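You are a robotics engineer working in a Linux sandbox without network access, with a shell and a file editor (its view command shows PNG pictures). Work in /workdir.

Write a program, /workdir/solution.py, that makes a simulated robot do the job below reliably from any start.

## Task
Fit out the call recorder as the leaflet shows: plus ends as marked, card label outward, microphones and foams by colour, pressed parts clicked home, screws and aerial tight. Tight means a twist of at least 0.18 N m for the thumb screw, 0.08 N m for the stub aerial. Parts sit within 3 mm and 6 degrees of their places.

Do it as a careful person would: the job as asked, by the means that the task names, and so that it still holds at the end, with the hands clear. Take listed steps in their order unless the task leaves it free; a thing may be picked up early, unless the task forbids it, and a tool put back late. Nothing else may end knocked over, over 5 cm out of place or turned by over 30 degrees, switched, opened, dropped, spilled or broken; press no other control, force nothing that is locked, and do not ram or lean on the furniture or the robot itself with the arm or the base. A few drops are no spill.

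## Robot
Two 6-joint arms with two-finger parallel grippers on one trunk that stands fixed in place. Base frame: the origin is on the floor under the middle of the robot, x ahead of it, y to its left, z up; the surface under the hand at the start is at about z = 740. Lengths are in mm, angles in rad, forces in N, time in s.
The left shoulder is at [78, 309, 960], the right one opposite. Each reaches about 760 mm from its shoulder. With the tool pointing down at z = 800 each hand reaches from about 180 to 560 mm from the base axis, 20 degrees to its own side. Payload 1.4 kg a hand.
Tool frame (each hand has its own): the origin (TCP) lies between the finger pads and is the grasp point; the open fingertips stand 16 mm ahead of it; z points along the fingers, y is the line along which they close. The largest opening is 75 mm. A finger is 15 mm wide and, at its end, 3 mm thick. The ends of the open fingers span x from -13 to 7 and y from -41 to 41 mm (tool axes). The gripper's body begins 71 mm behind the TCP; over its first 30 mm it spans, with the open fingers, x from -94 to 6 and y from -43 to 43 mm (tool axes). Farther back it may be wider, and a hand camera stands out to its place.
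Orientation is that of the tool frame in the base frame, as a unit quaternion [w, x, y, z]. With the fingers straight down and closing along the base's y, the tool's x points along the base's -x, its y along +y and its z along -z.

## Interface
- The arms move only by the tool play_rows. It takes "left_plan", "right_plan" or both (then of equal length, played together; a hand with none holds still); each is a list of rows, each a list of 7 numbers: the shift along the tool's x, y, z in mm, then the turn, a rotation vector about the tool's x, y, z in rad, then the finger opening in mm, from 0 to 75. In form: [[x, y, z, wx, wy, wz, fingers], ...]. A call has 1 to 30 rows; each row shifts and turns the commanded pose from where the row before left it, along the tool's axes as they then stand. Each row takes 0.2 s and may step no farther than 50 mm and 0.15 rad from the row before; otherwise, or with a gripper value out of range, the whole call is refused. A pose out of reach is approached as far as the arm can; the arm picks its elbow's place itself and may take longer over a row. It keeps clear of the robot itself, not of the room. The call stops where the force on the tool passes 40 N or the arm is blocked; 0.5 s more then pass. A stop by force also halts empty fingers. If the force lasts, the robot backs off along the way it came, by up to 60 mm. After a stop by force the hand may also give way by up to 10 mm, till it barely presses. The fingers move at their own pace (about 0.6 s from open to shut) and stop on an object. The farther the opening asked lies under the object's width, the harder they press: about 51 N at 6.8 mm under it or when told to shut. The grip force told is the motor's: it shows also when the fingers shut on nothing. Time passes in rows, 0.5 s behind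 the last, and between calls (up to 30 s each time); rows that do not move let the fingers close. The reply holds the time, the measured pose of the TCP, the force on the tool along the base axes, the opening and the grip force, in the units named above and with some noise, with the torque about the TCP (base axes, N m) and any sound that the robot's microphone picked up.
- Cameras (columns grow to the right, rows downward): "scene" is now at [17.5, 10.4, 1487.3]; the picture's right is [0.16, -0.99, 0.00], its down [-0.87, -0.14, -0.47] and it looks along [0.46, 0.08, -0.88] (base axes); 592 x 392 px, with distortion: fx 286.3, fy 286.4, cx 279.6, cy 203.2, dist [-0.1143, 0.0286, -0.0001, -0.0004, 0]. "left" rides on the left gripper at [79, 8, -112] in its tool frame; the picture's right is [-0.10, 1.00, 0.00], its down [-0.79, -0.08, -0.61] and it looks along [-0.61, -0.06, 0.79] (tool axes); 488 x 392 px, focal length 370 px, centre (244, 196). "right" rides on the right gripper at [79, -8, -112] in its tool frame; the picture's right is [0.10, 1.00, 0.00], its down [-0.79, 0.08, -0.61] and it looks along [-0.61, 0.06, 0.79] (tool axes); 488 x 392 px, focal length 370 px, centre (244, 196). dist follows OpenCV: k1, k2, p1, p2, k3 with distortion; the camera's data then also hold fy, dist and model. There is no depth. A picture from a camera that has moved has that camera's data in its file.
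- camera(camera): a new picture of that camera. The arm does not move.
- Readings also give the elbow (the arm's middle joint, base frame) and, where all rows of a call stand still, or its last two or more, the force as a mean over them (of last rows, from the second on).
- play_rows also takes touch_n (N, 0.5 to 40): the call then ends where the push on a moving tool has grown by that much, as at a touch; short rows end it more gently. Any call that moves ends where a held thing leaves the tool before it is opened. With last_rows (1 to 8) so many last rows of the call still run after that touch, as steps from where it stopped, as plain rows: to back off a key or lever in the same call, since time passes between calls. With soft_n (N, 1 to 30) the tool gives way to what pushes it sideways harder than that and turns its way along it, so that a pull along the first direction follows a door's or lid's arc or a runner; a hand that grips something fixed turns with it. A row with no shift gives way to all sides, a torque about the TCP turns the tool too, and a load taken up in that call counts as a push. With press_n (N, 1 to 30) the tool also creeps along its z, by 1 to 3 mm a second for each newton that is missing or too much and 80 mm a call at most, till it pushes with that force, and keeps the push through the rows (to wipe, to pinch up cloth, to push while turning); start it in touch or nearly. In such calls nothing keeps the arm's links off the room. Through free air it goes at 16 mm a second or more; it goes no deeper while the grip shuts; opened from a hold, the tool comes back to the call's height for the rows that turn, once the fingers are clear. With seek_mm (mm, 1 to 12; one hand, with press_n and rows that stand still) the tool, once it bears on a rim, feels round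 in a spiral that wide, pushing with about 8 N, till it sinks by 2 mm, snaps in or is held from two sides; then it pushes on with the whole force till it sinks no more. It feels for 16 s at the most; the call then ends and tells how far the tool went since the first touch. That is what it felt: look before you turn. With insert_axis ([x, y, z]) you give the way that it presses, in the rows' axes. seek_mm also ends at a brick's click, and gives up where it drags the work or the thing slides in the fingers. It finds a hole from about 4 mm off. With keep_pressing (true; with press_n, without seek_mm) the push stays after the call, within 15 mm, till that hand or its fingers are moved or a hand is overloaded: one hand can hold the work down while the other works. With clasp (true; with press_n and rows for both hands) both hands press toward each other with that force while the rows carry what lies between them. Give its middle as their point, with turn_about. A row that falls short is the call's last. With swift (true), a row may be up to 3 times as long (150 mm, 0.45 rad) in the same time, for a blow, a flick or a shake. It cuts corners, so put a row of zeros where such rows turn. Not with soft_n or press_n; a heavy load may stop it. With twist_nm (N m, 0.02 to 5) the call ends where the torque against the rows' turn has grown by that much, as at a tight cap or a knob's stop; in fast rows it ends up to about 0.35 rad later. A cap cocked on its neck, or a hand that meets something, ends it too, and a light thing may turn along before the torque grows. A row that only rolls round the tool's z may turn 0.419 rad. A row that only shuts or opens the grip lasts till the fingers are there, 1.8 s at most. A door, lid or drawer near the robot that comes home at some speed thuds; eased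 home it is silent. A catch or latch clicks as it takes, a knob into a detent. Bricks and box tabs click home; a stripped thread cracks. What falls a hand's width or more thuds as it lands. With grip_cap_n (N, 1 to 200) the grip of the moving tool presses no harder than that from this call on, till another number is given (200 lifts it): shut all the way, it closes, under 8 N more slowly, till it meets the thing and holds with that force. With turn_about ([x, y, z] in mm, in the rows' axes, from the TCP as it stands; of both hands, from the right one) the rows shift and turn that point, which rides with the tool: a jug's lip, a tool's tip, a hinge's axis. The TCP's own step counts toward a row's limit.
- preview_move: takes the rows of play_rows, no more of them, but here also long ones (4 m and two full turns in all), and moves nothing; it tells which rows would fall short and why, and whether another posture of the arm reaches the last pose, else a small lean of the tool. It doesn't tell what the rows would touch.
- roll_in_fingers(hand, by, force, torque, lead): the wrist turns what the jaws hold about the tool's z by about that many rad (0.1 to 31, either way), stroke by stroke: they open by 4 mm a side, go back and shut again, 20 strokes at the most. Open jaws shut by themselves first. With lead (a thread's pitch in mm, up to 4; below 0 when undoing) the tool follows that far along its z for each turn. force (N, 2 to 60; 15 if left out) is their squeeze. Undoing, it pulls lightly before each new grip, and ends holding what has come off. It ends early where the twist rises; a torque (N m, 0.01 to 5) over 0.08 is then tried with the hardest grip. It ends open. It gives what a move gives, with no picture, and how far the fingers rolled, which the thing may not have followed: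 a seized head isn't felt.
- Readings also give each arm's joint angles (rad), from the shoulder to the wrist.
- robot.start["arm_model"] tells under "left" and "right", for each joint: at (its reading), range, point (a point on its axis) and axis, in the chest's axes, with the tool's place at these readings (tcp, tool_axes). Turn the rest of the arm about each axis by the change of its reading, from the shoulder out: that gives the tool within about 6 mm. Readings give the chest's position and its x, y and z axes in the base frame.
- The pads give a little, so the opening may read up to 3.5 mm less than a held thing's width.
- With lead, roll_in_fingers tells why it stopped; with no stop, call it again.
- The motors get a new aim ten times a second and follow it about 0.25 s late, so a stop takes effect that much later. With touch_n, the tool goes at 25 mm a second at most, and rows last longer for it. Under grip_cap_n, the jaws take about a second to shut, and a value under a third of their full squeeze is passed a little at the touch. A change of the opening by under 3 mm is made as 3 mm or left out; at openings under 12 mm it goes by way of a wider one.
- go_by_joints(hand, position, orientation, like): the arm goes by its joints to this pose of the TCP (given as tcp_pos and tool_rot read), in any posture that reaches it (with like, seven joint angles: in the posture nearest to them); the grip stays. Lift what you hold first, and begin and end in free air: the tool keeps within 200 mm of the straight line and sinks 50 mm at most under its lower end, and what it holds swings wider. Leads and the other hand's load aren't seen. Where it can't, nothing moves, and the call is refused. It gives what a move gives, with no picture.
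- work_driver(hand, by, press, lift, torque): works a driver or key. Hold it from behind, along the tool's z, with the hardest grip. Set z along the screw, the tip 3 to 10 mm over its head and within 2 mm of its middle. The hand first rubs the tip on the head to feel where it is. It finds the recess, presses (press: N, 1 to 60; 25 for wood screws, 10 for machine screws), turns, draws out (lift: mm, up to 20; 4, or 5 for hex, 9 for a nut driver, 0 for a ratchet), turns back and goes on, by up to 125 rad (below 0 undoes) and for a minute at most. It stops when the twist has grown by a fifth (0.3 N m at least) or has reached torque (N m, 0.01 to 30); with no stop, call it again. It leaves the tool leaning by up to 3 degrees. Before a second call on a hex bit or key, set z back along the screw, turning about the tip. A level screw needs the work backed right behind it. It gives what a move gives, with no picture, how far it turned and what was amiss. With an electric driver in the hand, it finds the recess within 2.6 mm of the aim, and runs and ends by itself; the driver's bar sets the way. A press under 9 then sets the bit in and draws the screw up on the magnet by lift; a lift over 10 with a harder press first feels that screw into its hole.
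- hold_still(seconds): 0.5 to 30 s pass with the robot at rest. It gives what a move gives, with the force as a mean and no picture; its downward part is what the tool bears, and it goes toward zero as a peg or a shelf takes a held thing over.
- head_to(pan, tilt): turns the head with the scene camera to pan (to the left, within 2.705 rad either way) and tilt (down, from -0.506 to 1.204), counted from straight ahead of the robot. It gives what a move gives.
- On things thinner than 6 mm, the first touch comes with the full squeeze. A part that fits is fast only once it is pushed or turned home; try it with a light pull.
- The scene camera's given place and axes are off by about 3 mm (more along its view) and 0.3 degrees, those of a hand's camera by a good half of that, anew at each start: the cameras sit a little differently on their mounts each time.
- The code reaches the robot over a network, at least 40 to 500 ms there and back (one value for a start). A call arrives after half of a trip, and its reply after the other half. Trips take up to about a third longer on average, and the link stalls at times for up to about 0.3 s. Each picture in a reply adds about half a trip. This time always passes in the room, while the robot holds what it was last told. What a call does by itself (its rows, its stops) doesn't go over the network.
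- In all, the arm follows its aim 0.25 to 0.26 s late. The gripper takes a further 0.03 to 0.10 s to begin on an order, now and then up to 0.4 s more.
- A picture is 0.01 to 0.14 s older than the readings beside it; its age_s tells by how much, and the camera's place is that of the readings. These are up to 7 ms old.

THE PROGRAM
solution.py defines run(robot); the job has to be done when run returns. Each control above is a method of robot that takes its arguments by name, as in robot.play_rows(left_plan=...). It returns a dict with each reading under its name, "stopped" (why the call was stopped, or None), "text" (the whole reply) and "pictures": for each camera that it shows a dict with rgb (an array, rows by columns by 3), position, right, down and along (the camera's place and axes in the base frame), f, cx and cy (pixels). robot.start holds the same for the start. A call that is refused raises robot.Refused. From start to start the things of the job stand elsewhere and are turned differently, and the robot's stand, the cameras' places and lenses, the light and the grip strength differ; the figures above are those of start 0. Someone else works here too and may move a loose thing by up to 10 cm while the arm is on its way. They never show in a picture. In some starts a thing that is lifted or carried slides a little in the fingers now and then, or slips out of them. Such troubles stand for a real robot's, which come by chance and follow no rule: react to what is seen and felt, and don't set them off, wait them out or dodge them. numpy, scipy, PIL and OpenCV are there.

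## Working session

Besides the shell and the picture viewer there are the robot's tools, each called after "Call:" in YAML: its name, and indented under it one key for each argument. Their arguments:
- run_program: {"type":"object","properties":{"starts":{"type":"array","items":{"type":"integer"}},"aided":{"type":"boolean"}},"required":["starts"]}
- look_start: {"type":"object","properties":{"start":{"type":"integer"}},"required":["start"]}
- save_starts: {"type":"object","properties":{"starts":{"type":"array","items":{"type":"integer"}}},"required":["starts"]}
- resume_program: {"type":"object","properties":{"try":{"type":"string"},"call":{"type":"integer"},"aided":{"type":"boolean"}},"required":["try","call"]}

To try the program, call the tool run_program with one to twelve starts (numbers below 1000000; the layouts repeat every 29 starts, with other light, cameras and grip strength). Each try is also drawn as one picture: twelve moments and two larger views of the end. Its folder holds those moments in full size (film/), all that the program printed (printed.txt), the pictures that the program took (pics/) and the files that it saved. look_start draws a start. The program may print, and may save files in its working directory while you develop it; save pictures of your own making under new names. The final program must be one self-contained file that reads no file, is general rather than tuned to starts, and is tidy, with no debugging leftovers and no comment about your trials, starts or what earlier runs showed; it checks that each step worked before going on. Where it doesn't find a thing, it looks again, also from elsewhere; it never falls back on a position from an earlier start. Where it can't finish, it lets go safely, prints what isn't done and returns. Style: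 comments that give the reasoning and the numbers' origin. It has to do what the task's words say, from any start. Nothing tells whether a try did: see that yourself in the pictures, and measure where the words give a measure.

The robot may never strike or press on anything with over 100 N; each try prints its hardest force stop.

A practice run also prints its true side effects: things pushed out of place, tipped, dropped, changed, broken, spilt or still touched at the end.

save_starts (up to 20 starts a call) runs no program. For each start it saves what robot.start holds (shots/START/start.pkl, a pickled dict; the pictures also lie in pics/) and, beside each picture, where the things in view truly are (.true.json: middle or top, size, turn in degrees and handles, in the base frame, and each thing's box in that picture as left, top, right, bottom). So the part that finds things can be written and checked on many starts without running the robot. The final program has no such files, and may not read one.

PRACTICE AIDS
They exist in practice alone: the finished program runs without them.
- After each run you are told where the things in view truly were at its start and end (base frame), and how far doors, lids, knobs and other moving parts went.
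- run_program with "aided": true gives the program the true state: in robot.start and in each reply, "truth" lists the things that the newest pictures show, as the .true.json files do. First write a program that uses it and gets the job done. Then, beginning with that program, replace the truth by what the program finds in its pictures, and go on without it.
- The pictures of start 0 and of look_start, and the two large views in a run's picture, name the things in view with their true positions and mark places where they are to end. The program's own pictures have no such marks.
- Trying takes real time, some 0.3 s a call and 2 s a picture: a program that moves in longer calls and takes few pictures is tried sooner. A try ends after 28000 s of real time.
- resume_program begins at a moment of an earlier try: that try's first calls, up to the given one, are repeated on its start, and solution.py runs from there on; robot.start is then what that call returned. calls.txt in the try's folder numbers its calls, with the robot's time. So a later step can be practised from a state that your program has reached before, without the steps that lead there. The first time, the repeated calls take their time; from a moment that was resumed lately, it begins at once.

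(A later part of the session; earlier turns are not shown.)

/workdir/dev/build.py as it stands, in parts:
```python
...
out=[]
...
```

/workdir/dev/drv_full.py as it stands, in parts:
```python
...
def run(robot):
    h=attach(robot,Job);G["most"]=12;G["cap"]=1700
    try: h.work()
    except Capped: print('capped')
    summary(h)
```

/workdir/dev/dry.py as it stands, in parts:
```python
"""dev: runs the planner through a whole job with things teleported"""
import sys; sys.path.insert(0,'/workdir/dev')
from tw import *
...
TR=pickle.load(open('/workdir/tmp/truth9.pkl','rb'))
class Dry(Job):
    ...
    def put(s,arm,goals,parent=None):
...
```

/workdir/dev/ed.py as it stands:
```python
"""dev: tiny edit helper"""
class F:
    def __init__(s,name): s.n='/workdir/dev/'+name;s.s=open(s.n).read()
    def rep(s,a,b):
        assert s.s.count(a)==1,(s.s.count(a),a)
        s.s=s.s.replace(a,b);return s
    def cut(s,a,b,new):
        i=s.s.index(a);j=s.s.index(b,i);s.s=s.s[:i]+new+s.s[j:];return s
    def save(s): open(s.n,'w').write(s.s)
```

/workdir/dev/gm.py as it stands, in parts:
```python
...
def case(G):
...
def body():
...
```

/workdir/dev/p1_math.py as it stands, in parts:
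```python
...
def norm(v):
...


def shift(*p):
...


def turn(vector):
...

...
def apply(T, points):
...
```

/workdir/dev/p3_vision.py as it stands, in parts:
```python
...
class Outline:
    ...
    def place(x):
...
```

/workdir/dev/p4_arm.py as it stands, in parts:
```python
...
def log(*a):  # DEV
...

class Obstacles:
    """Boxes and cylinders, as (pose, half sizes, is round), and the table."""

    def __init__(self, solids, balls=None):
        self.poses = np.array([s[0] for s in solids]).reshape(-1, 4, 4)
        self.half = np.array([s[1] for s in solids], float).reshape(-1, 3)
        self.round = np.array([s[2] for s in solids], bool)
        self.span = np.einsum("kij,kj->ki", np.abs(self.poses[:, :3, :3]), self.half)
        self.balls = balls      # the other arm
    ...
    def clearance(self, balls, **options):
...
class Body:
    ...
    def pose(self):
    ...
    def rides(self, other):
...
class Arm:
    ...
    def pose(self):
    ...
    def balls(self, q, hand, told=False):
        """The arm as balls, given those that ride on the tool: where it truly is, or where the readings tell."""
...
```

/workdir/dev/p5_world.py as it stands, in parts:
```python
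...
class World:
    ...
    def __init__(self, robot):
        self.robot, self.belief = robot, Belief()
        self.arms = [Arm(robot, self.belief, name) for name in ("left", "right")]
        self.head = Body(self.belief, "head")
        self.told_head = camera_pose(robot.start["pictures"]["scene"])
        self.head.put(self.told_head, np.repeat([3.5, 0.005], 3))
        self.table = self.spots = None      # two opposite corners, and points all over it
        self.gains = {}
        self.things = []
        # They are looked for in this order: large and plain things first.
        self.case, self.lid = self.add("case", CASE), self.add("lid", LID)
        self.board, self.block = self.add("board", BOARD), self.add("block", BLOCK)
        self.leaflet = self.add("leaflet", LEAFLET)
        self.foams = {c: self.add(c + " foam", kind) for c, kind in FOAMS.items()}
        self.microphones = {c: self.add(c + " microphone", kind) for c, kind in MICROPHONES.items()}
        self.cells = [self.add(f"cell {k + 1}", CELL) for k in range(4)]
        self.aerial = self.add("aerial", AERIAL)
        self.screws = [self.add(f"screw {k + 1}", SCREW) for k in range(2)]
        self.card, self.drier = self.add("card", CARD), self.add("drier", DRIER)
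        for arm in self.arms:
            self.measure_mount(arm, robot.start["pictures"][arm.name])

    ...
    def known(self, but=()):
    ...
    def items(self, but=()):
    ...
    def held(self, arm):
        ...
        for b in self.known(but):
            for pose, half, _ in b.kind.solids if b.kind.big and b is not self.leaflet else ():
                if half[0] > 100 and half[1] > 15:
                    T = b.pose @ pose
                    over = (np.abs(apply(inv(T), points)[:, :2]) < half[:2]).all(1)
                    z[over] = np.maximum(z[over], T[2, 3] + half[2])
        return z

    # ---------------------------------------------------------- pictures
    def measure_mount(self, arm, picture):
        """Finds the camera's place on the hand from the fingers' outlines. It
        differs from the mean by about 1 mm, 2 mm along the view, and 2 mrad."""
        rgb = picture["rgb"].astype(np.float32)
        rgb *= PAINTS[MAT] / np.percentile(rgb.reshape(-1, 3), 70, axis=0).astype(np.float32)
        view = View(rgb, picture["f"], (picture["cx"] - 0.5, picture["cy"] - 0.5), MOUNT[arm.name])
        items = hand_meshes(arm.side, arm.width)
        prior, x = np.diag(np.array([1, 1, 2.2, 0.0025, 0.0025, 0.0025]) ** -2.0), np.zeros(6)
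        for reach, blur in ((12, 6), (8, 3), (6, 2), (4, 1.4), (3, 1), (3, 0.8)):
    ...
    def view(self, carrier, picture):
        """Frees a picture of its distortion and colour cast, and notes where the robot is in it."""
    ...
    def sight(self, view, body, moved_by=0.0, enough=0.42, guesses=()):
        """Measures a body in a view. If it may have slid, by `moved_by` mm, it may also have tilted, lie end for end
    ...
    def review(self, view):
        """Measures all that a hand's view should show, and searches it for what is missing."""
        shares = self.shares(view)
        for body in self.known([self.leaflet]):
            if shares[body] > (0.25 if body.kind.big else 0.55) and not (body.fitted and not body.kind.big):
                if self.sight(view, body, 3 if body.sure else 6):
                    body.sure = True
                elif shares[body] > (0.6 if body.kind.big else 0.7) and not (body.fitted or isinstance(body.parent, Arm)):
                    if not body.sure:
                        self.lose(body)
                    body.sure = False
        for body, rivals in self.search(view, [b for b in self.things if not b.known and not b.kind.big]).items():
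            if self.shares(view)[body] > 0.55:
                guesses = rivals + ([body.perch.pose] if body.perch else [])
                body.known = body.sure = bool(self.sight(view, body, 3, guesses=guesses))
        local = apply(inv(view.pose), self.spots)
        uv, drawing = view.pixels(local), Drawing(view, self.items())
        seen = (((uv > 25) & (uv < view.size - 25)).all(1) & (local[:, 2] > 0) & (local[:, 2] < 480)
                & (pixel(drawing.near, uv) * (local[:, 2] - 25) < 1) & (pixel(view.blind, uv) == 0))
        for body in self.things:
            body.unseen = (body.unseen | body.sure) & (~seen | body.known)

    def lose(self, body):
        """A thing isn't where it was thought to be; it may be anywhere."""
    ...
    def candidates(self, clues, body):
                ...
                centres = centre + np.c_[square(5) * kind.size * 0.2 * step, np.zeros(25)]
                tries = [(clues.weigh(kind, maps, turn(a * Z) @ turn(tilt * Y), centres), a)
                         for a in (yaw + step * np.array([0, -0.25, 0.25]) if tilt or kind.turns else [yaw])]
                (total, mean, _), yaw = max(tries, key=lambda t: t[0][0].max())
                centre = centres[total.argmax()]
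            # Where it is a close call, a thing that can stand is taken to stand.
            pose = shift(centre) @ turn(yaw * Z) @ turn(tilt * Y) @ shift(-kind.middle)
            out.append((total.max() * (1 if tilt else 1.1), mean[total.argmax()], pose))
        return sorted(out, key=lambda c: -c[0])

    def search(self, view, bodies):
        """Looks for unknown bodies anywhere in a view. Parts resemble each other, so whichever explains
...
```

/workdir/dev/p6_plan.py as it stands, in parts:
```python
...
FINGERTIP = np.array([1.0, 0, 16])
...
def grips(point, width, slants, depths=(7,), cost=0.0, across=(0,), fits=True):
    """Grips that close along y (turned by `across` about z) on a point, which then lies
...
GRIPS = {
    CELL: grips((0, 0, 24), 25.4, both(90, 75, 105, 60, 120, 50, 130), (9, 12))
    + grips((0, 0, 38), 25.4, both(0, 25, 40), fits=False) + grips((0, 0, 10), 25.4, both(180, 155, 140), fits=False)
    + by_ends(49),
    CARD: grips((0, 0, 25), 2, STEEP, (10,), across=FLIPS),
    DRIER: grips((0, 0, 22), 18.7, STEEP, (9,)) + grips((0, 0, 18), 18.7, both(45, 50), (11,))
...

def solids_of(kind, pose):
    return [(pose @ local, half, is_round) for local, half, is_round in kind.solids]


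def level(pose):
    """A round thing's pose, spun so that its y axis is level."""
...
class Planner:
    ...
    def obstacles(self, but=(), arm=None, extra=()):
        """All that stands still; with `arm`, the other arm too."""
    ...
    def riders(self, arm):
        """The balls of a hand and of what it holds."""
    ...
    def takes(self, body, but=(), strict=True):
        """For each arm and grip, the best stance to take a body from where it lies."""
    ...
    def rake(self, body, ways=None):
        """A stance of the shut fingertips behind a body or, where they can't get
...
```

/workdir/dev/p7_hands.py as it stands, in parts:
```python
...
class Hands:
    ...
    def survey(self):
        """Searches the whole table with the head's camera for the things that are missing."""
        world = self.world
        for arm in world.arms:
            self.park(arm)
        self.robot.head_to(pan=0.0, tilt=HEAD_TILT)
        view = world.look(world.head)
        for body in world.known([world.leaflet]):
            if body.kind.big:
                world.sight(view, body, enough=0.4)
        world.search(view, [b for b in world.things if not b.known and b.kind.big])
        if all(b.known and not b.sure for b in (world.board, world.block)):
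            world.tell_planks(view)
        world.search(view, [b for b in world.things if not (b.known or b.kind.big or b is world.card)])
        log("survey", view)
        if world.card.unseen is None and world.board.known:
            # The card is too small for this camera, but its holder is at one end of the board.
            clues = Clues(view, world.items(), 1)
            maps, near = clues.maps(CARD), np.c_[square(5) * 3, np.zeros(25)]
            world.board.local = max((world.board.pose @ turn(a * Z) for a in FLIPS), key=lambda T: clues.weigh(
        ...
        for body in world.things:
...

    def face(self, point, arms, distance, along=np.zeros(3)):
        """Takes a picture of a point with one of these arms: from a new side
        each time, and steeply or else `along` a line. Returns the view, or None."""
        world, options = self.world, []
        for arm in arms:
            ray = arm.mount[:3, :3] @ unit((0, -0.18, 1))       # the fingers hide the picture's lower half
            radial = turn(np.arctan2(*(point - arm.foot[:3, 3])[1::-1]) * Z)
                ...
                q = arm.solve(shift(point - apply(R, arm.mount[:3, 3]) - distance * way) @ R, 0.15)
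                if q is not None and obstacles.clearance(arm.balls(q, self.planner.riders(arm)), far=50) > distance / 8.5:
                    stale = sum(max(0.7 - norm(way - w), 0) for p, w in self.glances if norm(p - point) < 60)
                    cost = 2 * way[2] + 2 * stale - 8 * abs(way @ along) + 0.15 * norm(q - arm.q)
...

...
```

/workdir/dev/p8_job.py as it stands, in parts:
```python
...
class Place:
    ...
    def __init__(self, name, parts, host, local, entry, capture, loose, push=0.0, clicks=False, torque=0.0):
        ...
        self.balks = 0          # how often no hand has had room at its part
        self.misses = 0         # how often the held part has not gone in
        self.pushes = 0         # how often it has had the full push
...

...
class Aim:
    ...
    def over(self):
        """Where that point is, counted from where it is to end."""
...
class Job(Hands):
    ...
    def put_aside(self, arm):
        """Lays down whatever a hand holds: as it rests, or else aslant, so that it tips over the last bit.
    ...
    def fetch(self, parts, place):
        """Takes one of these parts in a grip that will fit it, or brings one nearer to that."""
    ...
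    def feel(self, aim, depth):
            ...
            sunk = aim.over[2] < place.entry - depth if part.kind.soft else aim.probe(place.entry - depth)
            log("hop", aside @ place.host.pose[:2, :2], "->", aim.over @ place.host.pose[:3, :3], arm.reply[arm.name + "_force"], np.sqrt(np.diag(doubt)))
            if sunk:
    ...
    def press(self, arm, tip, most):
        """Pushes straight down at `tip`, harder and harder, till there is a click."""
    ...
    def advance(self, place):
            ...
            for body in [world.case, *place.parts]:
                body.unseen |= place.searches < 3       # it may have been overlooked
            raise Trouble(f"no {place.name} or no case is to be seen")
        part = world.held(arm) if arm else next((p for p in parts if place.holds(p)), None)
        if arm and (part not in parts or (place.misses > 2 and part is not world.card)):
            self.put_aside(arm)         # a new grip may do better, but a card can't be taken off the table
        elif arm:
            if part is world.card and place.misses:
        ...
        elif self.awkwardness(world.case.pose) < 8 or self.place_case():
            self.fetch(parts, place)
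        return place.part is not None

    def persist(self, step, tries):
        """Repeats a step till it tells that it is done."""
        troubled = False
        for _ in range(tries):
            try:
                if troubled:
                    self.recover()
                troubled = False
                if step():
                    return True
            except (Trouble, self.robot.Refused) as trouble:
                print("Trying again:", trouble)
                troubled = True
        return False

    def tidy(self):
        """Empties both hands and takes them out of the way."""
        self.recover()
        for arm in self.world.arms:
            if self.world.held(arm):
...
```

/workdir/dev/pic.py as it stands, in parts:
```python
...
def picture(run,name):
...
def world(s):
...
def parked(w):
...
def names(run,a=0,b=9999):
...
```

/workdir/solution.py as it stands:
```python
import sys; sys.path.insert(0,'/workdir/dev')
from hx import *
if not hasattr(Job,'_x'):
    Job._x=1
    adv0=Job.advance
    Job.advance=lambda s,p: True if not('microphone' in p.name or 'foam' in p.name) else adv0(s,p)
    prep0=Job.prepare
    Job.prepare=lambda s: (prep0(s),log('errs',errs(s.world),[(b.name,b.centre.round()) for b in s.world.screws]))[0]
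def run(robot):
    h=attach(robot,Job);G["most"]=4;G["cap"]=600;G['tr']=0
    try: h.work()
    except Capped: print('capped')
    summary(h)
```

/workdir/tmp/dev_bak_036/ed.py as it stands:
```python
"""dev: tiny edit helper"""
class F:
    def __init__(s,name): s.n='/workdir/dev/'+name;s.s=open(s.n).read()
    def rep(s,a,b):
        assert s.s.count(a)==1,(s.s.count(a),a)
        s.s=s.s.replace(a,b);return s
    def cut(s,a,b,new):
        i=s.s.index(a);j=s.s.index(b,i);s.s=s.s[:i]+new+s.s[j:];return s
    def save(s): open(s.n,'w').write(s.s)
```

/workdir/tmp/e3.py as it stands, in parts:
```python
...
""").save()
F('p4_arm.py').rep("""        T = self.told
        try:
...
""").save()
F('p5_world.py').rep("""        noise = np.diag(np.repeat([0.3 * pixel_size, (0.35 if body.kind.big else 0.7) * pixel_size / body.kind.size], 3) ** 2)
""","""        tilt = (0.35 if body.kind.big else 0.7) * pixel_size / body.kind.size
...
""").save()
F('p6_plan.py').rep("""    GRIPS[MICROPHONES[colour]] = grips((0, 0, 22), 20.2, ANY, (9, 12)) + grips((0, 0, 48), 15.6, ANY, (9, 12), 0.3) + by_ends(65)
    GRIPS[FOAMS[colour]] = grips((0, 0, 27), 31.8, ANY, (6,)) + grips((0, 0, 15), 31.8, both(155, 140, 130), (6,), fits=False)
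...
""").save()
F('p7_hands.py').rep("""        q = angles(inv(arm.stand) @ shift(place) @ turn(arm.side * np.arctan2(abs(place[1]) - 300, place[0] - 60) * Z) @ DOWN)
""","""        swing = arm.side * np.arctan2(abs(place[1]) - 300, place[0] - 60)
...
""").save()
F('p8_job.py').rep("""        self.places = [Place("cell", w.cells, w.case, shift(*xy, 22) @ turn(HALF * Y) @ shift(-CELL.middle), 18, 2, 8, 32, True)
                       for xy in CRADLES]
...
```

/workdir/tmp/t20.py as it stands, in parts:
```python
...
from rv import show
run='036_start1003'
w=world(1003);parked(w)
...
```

```bash
cd /workdir && sed -n 1,58p dev/p2_models.py | grep -n "class Kind" ; grep -n "class Kind" -A32 dev/p1_math.py dev/p2_models.py | cut -d- -f2- | cut -c1-150
```

```text
33:class Kind:
dev/p2_models.py:33:class Kind:
34-    """A sort of thing: how it looks, the room it takes and how it can rest.
35-    A rest is (tilt of its axis, height of its middle over what it rests on)."""
36-
37-    def __init__(self, mesh, solids, rests=((0, None),), turns=1, weight=0.0):
38-        self.mesh, self.solids, self.weight = mesh, solids, weight      # the weight in N, where it matters
39-        self.soft = False
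40-        self.twin = None            # the turn end for end, where the thing then looks much the same
41-        self.turns = turns          # how often it looks the same in a full turn; 0 if round
42-        self.length = mesh.points[:, 2].max()
43-        self.middle = np.array([0, 0, self.length / 2])
44-        self.size = np.linalg.norm(mesh.points - self.middle, axis=1).max()
45-        self.big = self.size > 100
46-        self.rests = [(tilt, self.length / 2 if height is None else height) for tilt, height in rests]
47-        self.tilts = [tilt for tilt, height in rests if tilt or height is None]       # those on a bare top
48-        self.dots = mesh.dots(self.size / (9 if self.big else 6.5))
49-        balls = []
50-        for pose, half, is_round in solids:
51-            r = min(half.min(), 14)
52-            lines = [np.linspace(r - h, h - r, int((h - r) / max(r, 8) + 1.8)) for h in half]
53-            points = np.stack(np.meshgrid(*lines), -1).reshape(-1, 3)
54-            if is_round:
55-                points = points[np.hypot(*points[:, :2].T) <= half[0] - r + 0.01] if r == half[0] else \
56-                    np.vstack([circle(half[0] - r, (0, 0, z), 8) for z in lines[2]])
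57-            balls += [(*p, r) for p in apply(pose, points)]
58-        self.balls = np.array(balls)
59-
60-
61-def make_case():
62-    """The open tray with its fittings, and the deck along one side of it."""
63-    m = Mesh()
64-    m.box((-115, 115), (39.7, 81), (2.6, DECK), GREEN)
65-    m.loft([[(d - 115, d - 81, z), (115 - d, d - 81, z), (115 - d, 38.8 - d, z), (d - 115, 38.8 - d, z)]
```

```bash
cd /workdir && python - <<'E'
import sys; sys.path.insert(0,'dev')
from ed import F
F('p6_plan.py').rep('''def solids_of(kind, pose):
    return [(pose @ local, half, is_round) for local, half, is_round in kind.solids]


''','').save()
F('p4_arm.py').rep('''class Obstacles:''','''def solids_of(kind, pose):
    return [(pose @ local, half, is_round) for local, half, is_round in kind.solids]


class Obstacles:''').save()
F('p5_world.py').rep('''        self.things = []
''','''        self.things = []
        self.mirages = []       # (kind, point) where a part seemed to be but could not be taken
''').rep('''    # ---------------------------------------------------------- pictures
''','''    def possible(self, body, pose):
        """Whether a round part can be at this pose: not at a mirage, nor with its bulk deeper in another
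        thing than the aerial's stud is thick. Only a foam, on its microphone, has something in its middle."""
        kind = body.kind
        if kind.turns:
            return True
        bulk = apply(pose, np.average(kind.balls[:, :3], 0, kind.balls[:, 3] ** 3))
        others = [b for b in self.known([body, self.leaflet]) if not (kind.soft and b in self.microphones.values())]
        solids = Obstacles([solid for b in others for solid in solids_of(b.kind, b.pose)])
        return (solids.clearance(np.r_[bulk, 0][None], table=False) > -4
                and all(norm(apply(pose, kind.middle) - point) > 25 for k, point in self.mirages if k is kind))

    # ---------------------------------------------------------- pictures
''').rep('''                if self.sight(view, body, 3 if body.sure else 6):
''','''                if self.sight(view, body, 3 if body.sure else 6) and (body.parent or self.possible(body, body.pose)):
''').rep('''                body.known = body.sure = bool(self.sight(view, body, 3, guesses=guesses))
''','''                body.known = body.sure = bool(self.sight(view, body, 3, guesses=guesses) and self.possible(body, body.pose))
''').rep('''        return sorted(out, key=lambda c: -c[0])
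''','''        return sorted((c for c in out if self.possible(body, c[2])), key=lambda c: -c[0])
''').save()
F('p7_hands.py').rep('''                world.sight(view, body, enough=0.4)
        world.search(''','''                world.sight(view, body, enough=0.4)
        if not world.case.known and any(b.rides(world.case) for b in world.things):
            # Its parts hide much of it, so it is followed from where it was, over 10 cm.
            world.case.known = bool(world.sight(view, world.case, 35))
        world.search(''').save()
F('p8_job.py').rep('''        self.misses = 0         # how often the held''','''        self.setbacks = 0       # how often fetching its part has gone wrong
        self.misses = 0         # how often the held''').rep('''            log("hop", aside''','''            if not (sunk or part.kind.turns or part.kind.soft) and arm.pose[2, 2] > -0.9:
                # A slanted hand gives way at the wrist, so its dips hardly press, and shove the part against the wall.
                log("slanted", aim.over @ place.host.pose[:3, :3])
                self.press(arm, aim.tip, 6)
                sunk = aim.over[2] < place.entry - depth
            log("hop", aside''').rep('''                body.unseen |= place.searches < 3       # it may have been overlooked
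''','''                body.unseen |= place.searches < 3       # it may have been overlooked
            world.mirages.clear()       # or wrongly doubted
''').rep('''            self.put_aside(arm)         # a new grip may do better, but a card can't be taken off the table
''','''            self.change_grip(arm)       # a card can't be taken off the table, so it stays in the hand
''').rep('''            self.fetch(parts, place)
        return place.part is not None
''','''            try:
                self.fetch(parts, place)
            except Trouble:
                self.distrust(parts, place)
                raise
        return place.part is not None

    def change_grip(self, arm):
        """Lays down a part that hasn't gone in. Next time, grips like this one are chosen less readily."""
        kind, used = self.world.held(arm).kind, self.grips[arm]
        self.put_aside(arm)
        for grip in GRIPS[kind]:
            grip.cost += max(4 - norm(gap(used.pose, grip.pose) * (0.2, 0.2, 0.2, 8, 8, 8)), 0)

    def distrust(self, parts, place):
        """What can't be taken time after time may be a shadow or a piece of something else: it is searched for elsewhere."""
        place.setbacks += 1
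        for part in parts if place.setbacks % 4 == 0 else ():
            if not (part.kind.turns or part.parent in self.world.arms):
                self.world.mirages.append((part.kind, part.centre))
                self.world.lose(part)
''').save()
E
cat > tmp/t21.py <<'E'
import sys; sys.path.insert(0,'/workdir/dev')
sys.argv=sys.argv[:1]
from dry import *
key=list(TR)[0];P=TR[key][1]
for xy in ((817,466),(860,466),(850,100),(830,0),(900,300)):
  for yaw in (0,45,90):
    h=Dry(key,P);w=h.world;pl=h.planner;w.look=lambda a:True
    for b in w.things: b.known=False
    w.lid.put(shift(*xy,TABLE)@turn(np.radians(yaw)*Z),np.zeros(6))
    r=pl.rake(w.lid)
    print(xy,yaw,[bool(h.face(w.lid.centre,w.arms,d)) for d in (340,420,520)],len(pl.takes(w.lid)),r and (r[0].arm.name,round(r[0].cost,1),r[1].round(),(apply(r[0].tool,FINGERTIP)-w.lid.centre).round()),flush=True)
E
python tmp/t21.py
```

```text
(817, 466) 0 [False, True, False] 0 ('left', np.float64(0.6), array([-97., -26.,   0.]), array([-97., -26.,   6.]))
(817, 466) 45 [False, True, False] 0 ('left', np.float64(0.6), array([-97., -26.,   0.]), array([-107.,  -29.,    6.]))
(817, 466) 90 [False, True, False] 0 ('left', np.float64(1.1), array([-97., -26.,   0.]), array([-44., -12.,   6.]))
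(860, 466) 0 [False, True, False] 0 ('left', np.float64(0.9), array([-97., -26.,   0.]), array([-97., -26.,   6.]))
(860, 466) 45 [False, True, False] 0 ('left', np.float64(0.9), array([-97., -26.,   0.]), array([-107.,  -29.,    6.]))
(860, 466) 90 [False, True, False] 0 None
(850, 100) 0 [False, True, False] 0 ('left', np.float64(0.9), array([-97.,  26.,   0.]), array([-97.,  26.,   6.]))
(850, 100) 45 [False, True, False] 0 ('left', np.float64(1.9), array([-100.,    0.,    0.]), array([-70.,   0.,   6.]))
(850, 100) 90 [False, True, False] 0 ('left', np.float64(3.9), array([-71.,  71.,   0.]), array([-50.,  50.,   6.]))
(830, 0) 0 [False, False, False] 0 ('left', np.float64(0.9), array([-97.,  26.,   0.]), array([-102.,   27.,    4.]))
(830, 0) 45 [False, False, False] 0 ('right', np.float64(1.5), array([-97., -26.,   0.]), array([-107.,  -29.,    6.]))
(830, 0) 90 [False, False, False] 0 None
(900, 300) 0 [False, False, False] 0 ('left', np.float64(1.1), array([-100.,    0.,    0.]), array([-95.,   0.,   6.]))
(900, 300) 45 [False, False, False] 0 ('left', np.float64(2.3), array([-97., -26.,   0.]), array([-107.,  -29.,    6.]))
(900, 300) 90 [False, False, False] 0 None
```

```bash
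cd /workdir && python - <<'E'
import sys; sys.path.insert(0,'dev')
from ed import F
F('p7_hands.py').rep('''                if q is not None and obstacles.clearance(arm.balls(q, self.planner.riders(arm)), far=50) > distance / 8.5:
''','''                if q is not None and obstacles.clearance(arm.balls(q, self.planner.riders(arm)), far=50) > room:
''').rep('''        world, options = self.world, []
        for arm in arms:
            ray =''','''        world, options, room = self.world, [], min(distance / 8.5, 40)
        for arm in arms:
            ray =''').save()
E
python tmp/t21.py | cut -c1-40
cat > tmp/t23.py <<'E'
import sys; sys.path.insert(0,'/workdir/dev')
from pic import *
from p8_job import *
np.set_printoptions(precision=2,suppress=True)
run='036_start1003'
true=shift(404,-201,740)@turn(np.radians(162)*Z)
for off,da in (((0,0),0),((40,30),.1),((-70,60),.2),((90,-30),-.3),((0,100),0),((-100,0),.1)):
    w=world(1003);parked(w)
    w.view(w.head,picture(run,[n for n in names(run,1,14) if 'scene' in n][0]))
    c=shift(*off,0)@true@turn(da*Z)
    w.case.put(c,np.repeat([1,.003],3))
    s=np.repeat([.3,.002],3)
    w.lid.put(c@shift(0,BOSSES[0][1],RIM-6),s,w.case);w.lid.fitted=True
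    for b,(x,_) in zip(w.screws,BOSSES): b.put(w.lid.pose@shift(x,0,0),s,w.lid)
    w.aerial.put(c@shift(*STUD,DECK),s,w.case)
    for k,xy in SOCKETS.items(): w.microphones[k].put(c@shift(*xy,DECK-12),s,w.case)
    w.lose(w.case)
    v=w.view(w.head,picture(run,'1289_scene'))
    t=time.time();r=w.sight(v,w.case,35)
    print(off,da,round(r,2),gap(true,w.case.pose),round(time.time()-t,1))
E
python tmp/t23.py
```

```text
(817, 466) 0 [False, True, True] 0 ('lef
(817, 466) 45 [False, True, True] 0 ('le
(817, 466) 90 [False, True, True] 0 ('le
(860, 466) 0 [False, True, True] 0 ('lef
(860, 466) 45 [False, True, True] 0 ('le
(860, 466) 90 [False, True, True] 0 None
(850, 100) 0 [False, True, True] 0 ('lef
(850, 100) 45 [False, True, True] 0 ('le
(850, 100) 90 [False, True, True] 0 ('le
(830, 0) 0 [False, False, True] 0 ('left
(830, 0) 45 [False, False, True] 0 ('rig
(830, 0) 90 [False, False, True] 0 None
(900, 300) 0 [False, False, True] 0 ('le
(900, 300) 45 [False, False, True] 0 ('l
(900, 300) 90 [False, False, True] 0 Non
(0, 0) 0 0.64 [ 0.08 -0.02 -0.04 -0.   -0.   -0.  ] 0.1
(40, 30) 0.1 0.66 [ 2.08 -1.19 -0.02 -0.   -0.   -0.01] 0.3
(-70, 60) 0.2 0.58 [ 5.32 -1.29  0.02 -0.   -0.   -0.  ] 0.7
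(90, -30) -0.3 0.55 [-0.35 -0.34 -0.05 -0.   -0.   -0.  ] 0.6
(0, 100) 0 0.57 [ 3.31 -2.36  0.   -0.   -0.   -0.01] 0.6
(-100, 0) 0.1 0.59 [ 5.4   0.35  0.03 -0.   -0.   -0.  ] 1.0
```

```bash
cd /workdir && python dev/build.py tmp/built.py && python dev/lint.py tmp/built.py; sed -i 's/G\["cap"\]=1700/G["cap"]=1900;G["tr"]=0/' dev/drv_full.py && cp dev/drv_full.py solution.py && cat solution.py
```

```text
2870 lines
import sys; sys.path.insert(0,'/workdir/dev')
from hx import *
def run(robot):
    h=attach(robot,Job);G["most"]=12;G["cap"]=1900;G["tr"]=0
    try: h.work()
    except Capped: print('capped')
    summary(h)
```

Call:
run_program:
  starts: [1004,1010,1011,116,117,118,120,122,123,125,127,129]
  aided: true

```text
start 1004: the program ran to its end; ended at 2405 s after 1408 calls; force stops 0; side effects: none; picture: runs/039_start1004/film.png
truly, at the start (base frame, mm): recorder case middle [566.0, 107.0, 764.0], turned -94.0 degrees; drier canister middle [471.0, 533.0, 755.0], turned 48.0 degrees; recorder lid middle [765.0, 472.0, 760.0], turned 22.0 degrees; recorder cell middle [368.0, 379.0, 753.0], turned 80.0 degrees; recorder cell middle [442.0, 294.0, 758.0], turned -178.0 degrees; recorder cell middle [713.0, 150.0, 753.0], turned 90.0 degrees; recorder cell middle [392.0, 89.0, 753.0], turned -18.0 degrees; memory card middle [502.0, 445.0, 765.0], turned -93.0 degrees; thumb screw middle [377.0, -162.0, 752.0], turned -148.0 degrees; thumb screw middle [393.0, -341.0, 752.0], turned -129.0 degrees; stub aerial middle [542.0, -250.0, 804.0], turned -90.0 degrees; red microphone middle [543.0, -41.0, 750.0], turned -61.0 degrees; yellow microphone middle [585.0, -146.0, 750.0], turned -28.0 degrees; red foam windshield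 middle [477.0, -85.0, 790.0], turned -90.0 degrees; yellow foam windshield middle [477.0, -145.0, 790.0], turned -90.0 degrees; cell board middle [533.0, 365.0, 750.0], turned -93.0 degrees
truly, at the end (base frame, mm): recorder case middle [302.0, 4.0, 764.0], turned -90.0 degrees; recorder lid middle [280.0, 4.0, 782.0], turned -90.0 degrees; thumb screw middle [282.0, 107.0, 785.0], turned -177.0 degrees; thumb screw middle [280.0, -97.0, 785.0], turned 3.0 degrees; stub aerial middle [362.0, 4.0, 815.0], turned 137.0 degrees; red microphone middle [363.0, 89.0, 801.0], turned -141.0 degrees; yellow microphone middle [361.0, -81.0, 801.0], turned -115.0 degrees; red foam windshield middle [363.0, 89.0, 829.0], turned -67.0 degrees; yellow foam windshield middle [361.0, -81.0, 829.0], turned 17.0 degrees
t 2405 calls 1408 undone []

start 1010: the program ran to its end; ended at 2189 s after 1118 calls; force stops 0; side effects: none; picture: runs/039_start1010/film.png
truly, at the start (base frame, mm): recorder case middle [421.0, -174.0, 764.0], turned -180.0 degrees; drier canister middle [339.0, -59.0, 755.0], turned 12.0 degrees; recorder lid middle [704.0, 227.0, 760.0], turned -74.0 degrees; recorder cell middle [332.0, 205.0, 753.0], turned 66.0 degrees; recorder cell middle [591.0, -44.0, 753.0], turned -149.0 degrees; recorder cell middle [480.0, 185.0, 762.0], turned 26.0 degrees; recorder cell middle [662.0, 43.0, 753.0], turned -39.0 degrees; memory card middle [424.0, 182.0, 765.0], turned -91.0 degrees; thumb screw middle [377.0, -491.0, 770.0], turned -89.0 degrees; thumb screw middle [337.0, -546.0, 753.0], turned 103.0 degrees; stub aerial middle [439.0, -535.0, 804.0], turned -89.0 degrees; red microphone middle [481.0, -363.0, 750.0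], turned 12.0 degrees; red foam windshield middle [372.0, -371.0, 790.0], turned -89.0 degrees; yellow foam windshield middle [373.0, -431.0, 790.0], turned -89.0 degrees; drilled block middle [406.0, -460.0, 759.0], turned -89.0 degrees; cell board middle [458.0, 104.0, 750.0], turned -91.0 degrees
truly, at the end (base frame, mm): recorder case middle [350.0, -173.0, 764.0], turned -179.0 degrees; recorder lid middle [349.0, -152.0, 782.0], turned -179.0 degrees; thumb screw middle [452.0, -151.0, 785.0], turned 63.0 degrees; thumb screw middle [248.0, -153.0, 785.0], turned 91.0 degrees; stub aerial middle [351.0, -233.0, 815.0], turned 121.0 degrees; red microphone middle [436.0, -232.0, 801.0], turned -127.0 degrees; yellow microphone middle [266.0, -234.0, 801.0], turned -93.0 degrees; red foam windshield middle [436.0, -232.0, 829.0], turned 167.0 degrees; yellow foam windshield middle [266.0, -234.0, 829.0], turned -137.0 degrees; drilled block middle [406.0, -460.0, 759.0], turned -89.0 degrees
t 2188 calls 1118 undone []

start 1011: the program ran to its end; ended at 1990 s after 1082 calls; force stops 0; side effects: rec aerial is still touched; picture: runs/039_start1011/film.png
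truly, at the start (base frame, mm): recorder case middle [435.0, -179.0, 764.0], turned -164.0 degrees; drier canister middle [353.0, -17.0, 755.0], turned -98.0 degrees; recorder lid middle [696.0, -199.0, 760.0], turned -80.0 degrees; recorder cell middle [607.0, 212.0, 753.0], turned 174.0 degrees; recorder cell middle [684.0, 83.0, 753.0], turned -95.0 degrees; recorder cell middle [600.0, 130.0, 753.0], turned -35.0 degrees; recorder cell middle [723.0, -14.0, 753.0], turned 161.0 degrees; memory card middle [448.0, 176.0, 765.0], turned -88.0 degrees; thumb screw middle [414.0, -547.0, 770.0], turned -98.0 degrees; stub aerial middle [478.0, -540.0, 804.0], turned -98.0 degrees; red microphone middle [683.0, -374.0, 750.0], turned -57.0 degrees; yellow microphone middle [548.0, -421.0, 750.0], turned -11.0 degrees; red foam windshield middle [435.0, -368.0, 790.0], turned -98.0 degrees; yellow foam windshield middle [427.0, -427.0, 790.0], turned -98.0 degrees; drilled block middle [456.0, -462.0, 759.0], turned -98.0 degrees; cell board middle [486.0, 99.0, 750.0], turned -88.0 degrees
truly, at the end (base frame, mm): recorder case middle [353.0, -498.0, 811.0], turned 51.0 degrees; recorder lid middle [374.0, -517.0, 810.0], turned 51.0 degrees; thumb screw middle [312.0, -596.0, 812.0], turned -55.0 degrees; thumb screw middle [439.0, -437.0, 812.0], turned -48.0 degrees; stub aerial middle [344.0, -491.0, 888.0], turned 164.0 degrees; red microphone middle [683.0, -374.0, 750.0], turned -57.0 degrees; yellow microphone middle [787.0, -378.0, 750.0], turned 70.0 degrees; red foam windshield middle [533.0, -416.0, 790.0], turned -112.0 degrees; yellow foam windshield middle [510.0, -469.0, 790.0], turned -120.0 degrees; drilled block middle [521.0, -508.0, 759.0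], turned -117.0 degrees
capped
t 1990 calls 1082 undone ['aerial', 'yellow microphone', 'red microphone', 'red foam', 'yellow foam']

start 116: the program ran to its end; ended at 2263 s after 1258 calls; force stops 0; side effects: none; picture: runs/039_start116/film.png
truly, at the start (base frame, mm): recorder case middle [685.0, -21.0, 764.0], turned 86.0 degrees; drier canister middle [427.0, 339.0, 749.0], turned 90.0 degrees; recorder lid middle [714.0, 382.0, 760.0], turned -74.0 degrees; recorder cell middle [358.0, 112.0, 753.0], turned 44.0 degrees; recorder cell middle [480.0, 444.0, 753.0], turned 117.0 degrees; recorder cell middle [281.0, 269.0, 753.0], turned 139.0 degrees; recorder cell middle [448.0, -53.0, 753.0], turned 129.0 degrees; memory card middle [480.0, 343.0, 765.0], turned -90.0 degrees; thumb screw middle [332.0, -227.0, 753.0], turned 68.0 degrees; thumb screw middle [266.0, -215.0, 749.0], turned 66.0 degrees; red microphone middle [622.0, -176.0, 750.0], turned 161.0 degrees; yellow microphone middle [537.0, -229.0, 790.0], turned -93.0 degrees; red foam windshield middle [477.0, -166.0, 790.0], turned -93.0 degrees; yellow foam windshield middle [474.0, -226.0, 790.0], turned -93.0 degrees; drilled block middle [506.0, -258.0, 759.0], turned -93.0 degrees; cell board middle [515.0, 265.0, 750.0], turned -90.0 degrees
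truly, at the end (base frame, mm): recorder case middle [349.0, 100.0, 764.0], turned 122.0 degrees; recorder lid middle [367.0, 110.0, 782.0], turned 122.0 degrees; thumb screw middle [420.0, 24.0, 785.0], turned 25.0 degrees; thumb screw middle [313.0, 198.0, 785.0], turned -52.0 degrees; stub aerial middle [298.0, 69.0, 815.0], turned 163.0 degrees; yellow microphone middle [253.0, 141.0, 801.0], turned -35.0 degrees; red foam windshield middle [342.0, -4.0, 829.0], turned 137.0 degrees; yellow foam windshield middle [253.0, 141.0, 829.0], turned 165.0 degrees
t 2262 calls 1258 undone []

start 117: the program ran to its end; ended at 2124 s after 1153 calls; force stops 0; side effects: none; picture: runs/039_start117/film.png
truly, at the start (base frame, mm): recorder case middle [422.0, 4.0, 764.0], turned -72.0 degrees; drier canister middle [492.0, 211.0, 764.0], turned 74.0 degrees; recorder lid middle [683.0, 143.0, 760.0], turned 98.0 degrees; recorder cell middle [349.0, 271.0, 753.0], turned 112.0 degrees; recorder cell middle [401.0, 369.0, 753.0], turned 142.0 degrees; recorder cell middle [472.0, 404.0, 758.0], turned 110.0 degrees; recorder cell middle [613.0, -18.0, 753.0], turned 174.0 degrees; memory card middle [484.0, 351.0, 765.0], turned -88.0 degrees; thumb screw middle [435.0, -328.0, 770.0], turned -65.0 degrees; thumb screw middle [460.0, -383.0, 770.0], turned -65.0 degrees; stub aerial middle [510.0, -343.0, 804.0], turned -65.0 degrees; red microphone middle [636.0, -117.0, 750.0], turned -36.0 degrees; yellow microphone middle [598.0, -176.0, 750.0], turned 13.0 degrees; red foam windshield middle [382.0, -220.0, 790.0], turned -65.0 degrees; yellow foam windshield middle [407.0, -275.0, 790.0], turned -65.0 degrees; drilled block middle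 [450.0, -288.0, 759.0], turned -65.0 degrees
truly, at the end (base frame, mm): recorder case middle [353.0, 11.0, 764.0], turned 120.0 degrees; recorder lid middle [371.0, 21.0, 782.0], turned 120.0 degrees; thumb screw middle [422.0, -67.0, 785.0], turned 51.0 degrees; thumb screw middle [320.0, 110.0, 785.0], turned -114.0 degrees; stub aerial middle [301.0, -19.0, 815.0], turned -167.0 degrees; red microphone middle [343.0, -93.0, 801.0], turned 135.0 degrees; yellow microphone middle [258.0, 54.0, 801.0], turned -121.0 degrees; red foam windshield middle [343.0, -93.0, 829.0], turned -32.0 degrees; yellow foam windshield middle [258.0, 54.0, 829.0], turned -149.0 degrees
t 2124 calls 1153 undone []

start 118: the program ran to its end; ended at 2974 s after 1604 calls; force stops 0; side effects: none; picture: runs/039_start118/film.png
truly, at the start (base frame, mm): recorder case middle [506.0, -158.0, 764.0], turned -88.0 degrees; drier canister middle [674.0, -80.0, 755.0], turned -109.0 degrees; recorder lid middle [664.0, 257.0, 760.0], turned -81.0 degrees; recorder cell middle [334.0, 3.0, 753.0], turned -178.0 degrees; recorder cell middle [660.0, -218.0, 753.0], turned -98.0 degrees; recorder cell middle [470.0, 42.0, 762.0], turned 47.0 degrees; recorder cell middle [312.0, 116.0, 753.0], turned -92.0 degrees; memory card middle [442.0, 196.0, 765.0], turned -94.0 degrees; thumb screw middle [277.0, -415.0, 753.0], turned 95.0 degrees; stub aerial middle [532.0, -522.0, 804.0], turned -111.0 degrees; red foam windshield middle [531.0, -344.0, 790.0], turned -111.0 degrees; yellow foam windshield middle [509.0, -400.0, 790.0], turned -111.0 degrees; cell board middle [472.0, 116.0, 750.0], turned -94.0 degrees; drilled block middle [529.0, -440.0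, 759.0], turned -111.0 degrees
truly, at the end (base frame, mm): recorder case middle [348.0, -119.0, 764.0], turned -179.0 degrees; recorder lid middle [348.0, -97.0, 782.0], turned -179.0 degrees; thumb screw middle [450.0, -96.0, 785.0], turned -104.0 degrees; thumb screw middle [246.0, -100.0, 785.0], turned 170.0 degrees; stub aerial middle [349.0, -179.0, 815.0], turned 88.0 degrees; red microphone middle [434.0, -178.0, 801.0], turned -143.0 degrees; red foam windshield middle [434.0, -178.0, 829.0], turned -71.0 degrees; yellow foam windshield middle [264.0, -180.0, 829.0], turned -134.0 degrees
t 2974 calls 1604 undone []

start 120: the program ran to its end; ended at 2009 s after 1081 calls; force stops 0; side effects: none; picture: runs/039_start120/film.png
truly, at the start (base frame, mm): recorder case middle [555.0, -3.0, 764.0], turned 92.0 degrees; drier canister middle [681.0, 112.0, 755.0], turned 39.0 degrees; recorder lid middle [718.0, 262.0, 760.0], turned 90.0 degrees; recorder cell middle [398.0, 158.0, 753.0], turned 168.0 degrees; recorder cell middle [372.0, 288.0, 753.0], turned 59.0 degrees; recorder cell middle [339.0, 225.0, 753.0], turned 148.0 degrees; recorder cell middle [503.0, 444.0, 753.0], turned 83.0 degrees; memory card middle [480.0, 343.0, 765.0], turned -90.0 degrees; thumb screw middle [366.0, -320.0, 749.0], turned -131.0 degrees; thumb screw middle [428.0, -433.0, 752.0], turned -111.0 degrees; stub aerial middle [542.0, -350.0, 804.0], turned -90.0 degrees; red microphone middle [652.0, -228.0, 750.0], turned -66.0 degrees; yellow microphone middle [589.0, -273.0, 750.0], turned 21.0 degrees; red foam windshield middle [477.0, -185.0, 790.0], turned -90.0 degrees; yellow foam windshield middle [477.0, -245.0, 790.0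], turned -90.0 degrees; drilled block middle [510.0, -275.0, 759.0], turned -90.0 degrees
truly, at the end (base frame, mm): recorder case middle [313.0, -25.0, 764.0], turned 90.0 degrees; recorder lid middle [334.0, -24.0, 782.0], turned 90.0 degrees; thumb screw middle [333.0, 78.0, 785.0], turned 56.0 degrees; thumb screw middle [335.0, -126.0, 785.0], turned 1.0 degrees; stub aerial middle [253.0, -25.0, 815.0], turned -127.0 degrees; yellow microphone middle [252.0, 60.0, 801.0], turned 87.0 degrees; red foam windshield middle [254.0, -110.0, 829.0], turned 15.0 degrees; yellow foam windshield middle [252.0, 60.0, 829.0], turned -47.0 degrees
t 2009 calls 1081 undone []

start 122: the program ran to its end; ended at 2481 s after 1389 calls; force stops 0; side effects: none; picture: runs/039_start122/film.png
truly, at the start (base frame, mm): recorder case middle [491.0, 205.0, 764.0], turned 160.0 degrees; drier canister middle [514.0, 627.0, 755.0], turned -45.0 degrees; recorder lid middle [765.0, 522.0, 760.0], turned 161.0 degrees; recorder cell middle [443.0, 478.0, 758.0], turned 164.0 degrees; recorder cell middle [382.0, 377.0, 753.0], turned -125.0 degrees; recorder cell middle [691.0, 359.0, 753.0], turned 77.0 degrees; recorder cell middle [327.0, 500.0, 753.0], turned -83.0 degrees; memory card middle [491.0, 545.0, 765.0], turned -92.0 degrees; thumb screw middle [305.0, -98.0, 752.0], turned -125.0 degrees; thumb screw middle [509.0, -269.0, 752.0], turned -108.0 degrees; stub aerial middle [542.0, -150.0, 804.0], turned -90.0 degrees; red microphone middle [576.0, 61.0, 750.0], turned 73.0 degrees; yellow microphone middle [611.0, -103.0, 750.0], turned -73.0 degrees; red foam windshield middle [477.0, 15.0, 790.0], turned -90.0 degrees; yellow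 foam windshield middle [477.0, -45.0, 790.0], turned -90.0 degrees; cell board middle [524.0, 466.0, 750.0], turned -92.0 degrees
truly, at the end (base frame, mm): recorder case middle [317.0, 79.0, 764.0], turned 91.0 degrees; recorder lid middle [338.0, 79.0, 782.0], turned 91.0 degrees; thumb screw middle [339.0, -23.0, 785.0], turned 16.0 degrees; thumb screw middle [337.0, 181.0, 785.0], turned -156.0 degrees; stub aerial middle [257.0, 78.0, 815.0], turned 59.0 degrees; red microphone middle [258.0, -7.0, 801.0], turned -56.0 degrees; yellow microphone middle [256.0, 163.0, 801.0], turned -123.0 degrees; red foam windshield middle [258.0, -7.0, 829.0], turned -61.0 degrees; yellow foam windshield middle [256.0, 163.0, 829.0], turned -49.0 degrees
t 2481 calls 1389 undone []

start 123: the program ran to its end; ended at 2317 s after 1266 calls; force stops 0; side effects: none; picture: runs/039_start123/film.png
truly, at the start (base frame, mm): recorder case middle [384.0, 74.0, 764.0], turned 7.0 degrees; drier canister middle [627.0, 126.0, 755.0], turned -93.0 degrees; recorder lid middle [741.0, 408.0, 760.0], turned -120.0 degrees; recorder cell middle [573.0, 225.0, 753.0], turned 134.0 degrees; recorder cell middle [366.0, 236.0, 753.0], turned -25.0 degrees; recorder cell middle [629.0, 50.0, 753.0], turned 154.0 degrees; recorder cell middle [310.0, 338.0, 753.0], turned -174.0 degrees; memory card middle [494.0, 482.0, 765.0], turned -94.0 degrees; thumb screw middle [315.0, -160.0, 749.0], turned 16.0 degrees; thumb screw middle [455.0, -348.0, 752.0], turned -146.0 degrees; stub aerial middle [564.0, -245.0, 804.0], turned -91.0 degrees; red microphone middle [631.0, -48.0, 750.0], turned -84.0 degrees; yellow microphone middle [622.0, -174.0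, 750.0], turned -12.0 degrees; red foam windshield middle [501.0, -79.0, 790.0], turned -91.0 degrees; yellow foam windshield middle [500.0, -139.0, 790.0], turned -91.0 degrees; cell board middle [524.0, 402.0, 750.0], turned -94.0 degrees
truly, at the end (base frame, mm): recorder case middle [307.0, 2.0, 764.0], turned -91.0 degrees; recorder lid middle [286.0, 2.0, 782.0], turned -91.0 degrees; thumb screw middle [288.0, 105.0, 785.0], turned 176.0 degrees; thumb screw middle [285.0, -99.0, 785.0], turned 30.0 degrees; stub aerial middle [367.0, 1.0, 815.0], turned -15.0 degrees; red microphone middle [368.0, 86.0, 801.0], turned 126.0 degrees; yellow microphone middle [366.0, -84.0, 801.0], turned 175.0 degrees; red foam windshield middle [368.0, 86.0, 829.0], turned -38.0 degrees; yellow foam windshield middle [366.0, -84.0, 829.0], turned -79.0 degrees
t 2317 calls 1266 undone []

start 125: the program ran to its end; ended at 2137 s after 1220 calls; force stops 0; side effects: none; picture: runs/039_start125/film.png
truly, at the start (base frame, mm): recorder case middle [372.0, 74.0, 764.0], turned -6.0 degrees; drier canister middle [408.0, 331.0, 764.0], turned 166.0 degrees; recorder lid middle [653.0, 345.0, 760.0], turned -106.0 degrees; recorder cell middle [580.0, 124.0, 753.0], turned -95.0 degrees; recorder cell middle [419.0, 251.0, 762.0], turned -138.0 degrees; recorder cell middle [728.0, 70.0, 753.0], turned 55.0 degrees; recorder cell middle [577.0, 555.0, 753.0], turned 59.0 degrees; memory card middle [444.0, 400.0, 765.0], turned -112.0 degrees; thumb screw middle [281.0, -156.0, 753.0], turned -146.0 degrees; thumb screw middle [371.0, -271.0, 753.0], turned -120.0 degrees; stub aerial middle [554.0, -265.0, 804.0], turned -87.0 degrees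; red microphone middle [618.0, -99.0, 750.0], turned 19.0 degrees; yellow microphone middle [547.0, -160.0, 790.0], turned -87.0 degrees; red foam windshield middle [481.0, -103.0, 790.0], turned -87.0 degrees; yellow foam windshield middle [484.0, -163.0, 790.0], turned -87.0 degrees; cell board middle [446.0, 315.0, 750.0], turned -112.0 degrees
truly, at the end (base frame, mm): recorder case middle [311.0, 30.0, 764.0], turned 91.0 degrees; recorder lid middle [331.0, 30.0, 782.0], turned 91.0 degrees; thumb screw middle [330.0, 132.0, 785.0], turned -157.0 degrees; thumb screw middle [333.0, -72.0, 785.0], turned 167.0 degrees; stub aerial middle [251.0, 29.0, 815.0], turned -38.0 degrees; yellow microphone middle [249.0, 114.0, 801.0], turned -24.0 degrees; red foam windshield middle [252.0, -56.0, 829.0], turned 76.0 degrees; yellow foam windshield middle [249.0, 114.0, 829.0], turned 110.0 degrees
t 2137 calls 1220 undone []

start 127: the program ran to its end; ended at 2473 s after 1238 calls; force stops 0; side effects: none; picture: runs/039_start127/film.png
truly, at the start (base frame, mm): recorder case middle [478.0, -50.0, 764.0], turned -90.0 degrees; drier canister middle [600.0, -11.0, 755.0], turned 70.0 degrees; recorder lid middle [691.0, 261.0, 760.0], turned -81.0 degrees; recorder cell middle [338.0, -102.0, 753.0], turned -154.0 degrees; recorder cell middle [299.0, -37.0, 753.0], turned -114.0 degrees; recorder cell middle [445.0, 404.0, 753.0], turned -1.0 degrees; recorder cell middle [456.0, 78.0, 753.0], turned 0.0 degrees; memory card middle [430.0, 293.0, 765.0], turned -90.0 degrees; thumb screw middle [355.0, -238.0, 753.0], turned -89.0 degrees; thumb screw middle [300.0, -416.0, 752.0], turned -136.0 degrees; stub aerial middle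 [492.0, -400.0, 804.0], turned -90.0 degrees; red microphone middle [565.0, -208.0, 750.0], turned -38.0 degrees; yellow microphone middle [584.0, -274.0, 750.0], turned -69.0 degrees; red foam windshield middle [427.0, -235.0, 790.0], turned -90.0 degrees; yellow foam windshield middle [427.0, -295.0, 790.0], turned -90.0 degrees; drilled block middle [460.0, -325.0, 759.0], turned -90.0 degrees
truly, at the end (base frame, mm): recorder case middle [330.0, -47.0, 764.0], turned 179.0 degrees; recorder lid middle [330.0, -26.0, 782.0], turned 179.0 degrees; thumb screw middle [228.0, -25.0, 785.0], turned -179.0 degrees; thumb screw middle [432.0, -28.0, 785.0], turned 19.0 degrees; stub aerial middle [329.0, -107.0, 815.0], turned -63.0 degrees; red microphone middle [414.0, -108.0, 801.0], turned -144.0 degrees; yellow microphone middle [244.0, -106.0, 801.0], turned 103.0 degrees; red foam windshield middle [414.0, -108.0, 829.0], turned 119.0 degrees; yellow foam windshield middle [244.0, -106.0, 829.0], turned -94.0 degrees
t 2473 calls 1238 undone []

start 129: the program ran to its end; ended at 2793 s after 1684 calls; force stops 0; side effects: none; picture: runs/039_start129/film.png
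truly, at the start (base frame, mm): recorder case middle [481.0, -107.0, 764.0], turned -90.0 degrees; drier canister middle [609.0, -83.0, 755.0], turned -56.0 degrees; recorder lid middle [700.0, 249.0, 760.0], turned 32.0 degrees; recorder cell middle [324.0, -198.0, 753.0], turned -98.0 degrees; recorder cell middle [310.0, 8.0, 753.0], turned -94.0 degrees; recorder cell middle [455.0, 204.0, 762.0], turned -173.0 degrees; recorder cell middle [349.0, 76.0, 753.0], turned 56.0 degrees; memory card middle [438.0, 231.0, 765.0], turned -91.0 degrees; thumb screw middle [430.0, -405.0, 770.0], turned -90.0 degrees; thumb screw middle [305.0, -377.0, 753.0], turned 14.0 degrees; stub aerial middle [492.0, -450.0, 804.0], turned -90.0 degrees; red microphone middle [556.0, -265.0, 750.0], turned -94.0 degrees; yellow microphone middle [567.0, -324.0, 750.0], turned -117.0 degrees; red foam windshield middle [427.0, -285.0, 790.0], turned -90.0 degrees; yellow foam windshield middle [427.0, -345.0, 790.0], turned -90.0 degrees; drilled block middle [460.0, -375.0, 759.0], turned -90.0 degrees
truly, at the end (base frame, mm): recorder case middle [326.0, -121.0, 764.0], turned -180.0 degrees; drier canister middle [260.0, -124.0, 761.0], turned 7.0 degrees; recorder lid middle [325.0, -100.0, 782.0], turned -180.0 degrees; recorder cell middle [382.0, -77.0, 762.0], turned -179.0 degrees; recorder cell middle [383.0, -123.0, 762.0], turned -180.0 degrees; recorder cell middle [318.0, -77.0, 762.0], turned -180.0 degrees; recorder cell middle [319.0, -123.0, 762.0], turned -179.0 degrees; memory card middle [259.0, -76.0, 762.0], turned -179.0 degrees; thumb screw middle [428.0, -99.0, 785.0], turned -169.0 degrees; thumb screw middle [224.0, -101.0, 785.0], turned 31.0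 degrees; stub aerial middle [326.0, -181.0, 815.0], turned 104.0 degrees; red microphone middle [411.0, -180.0, 801.0], turned -168.0 degrees; yellow microphone middle [241.0, -182.0, 801.0], turned -95.0 degrees; red foam windshield middle [411.0, -180.0, 829.0], turned -61.0 degrees; yellow foam windshield middle [241.0, -182.0, 829.0], turned -81.0 degrees
t 2793 calls 1684 undone []
```

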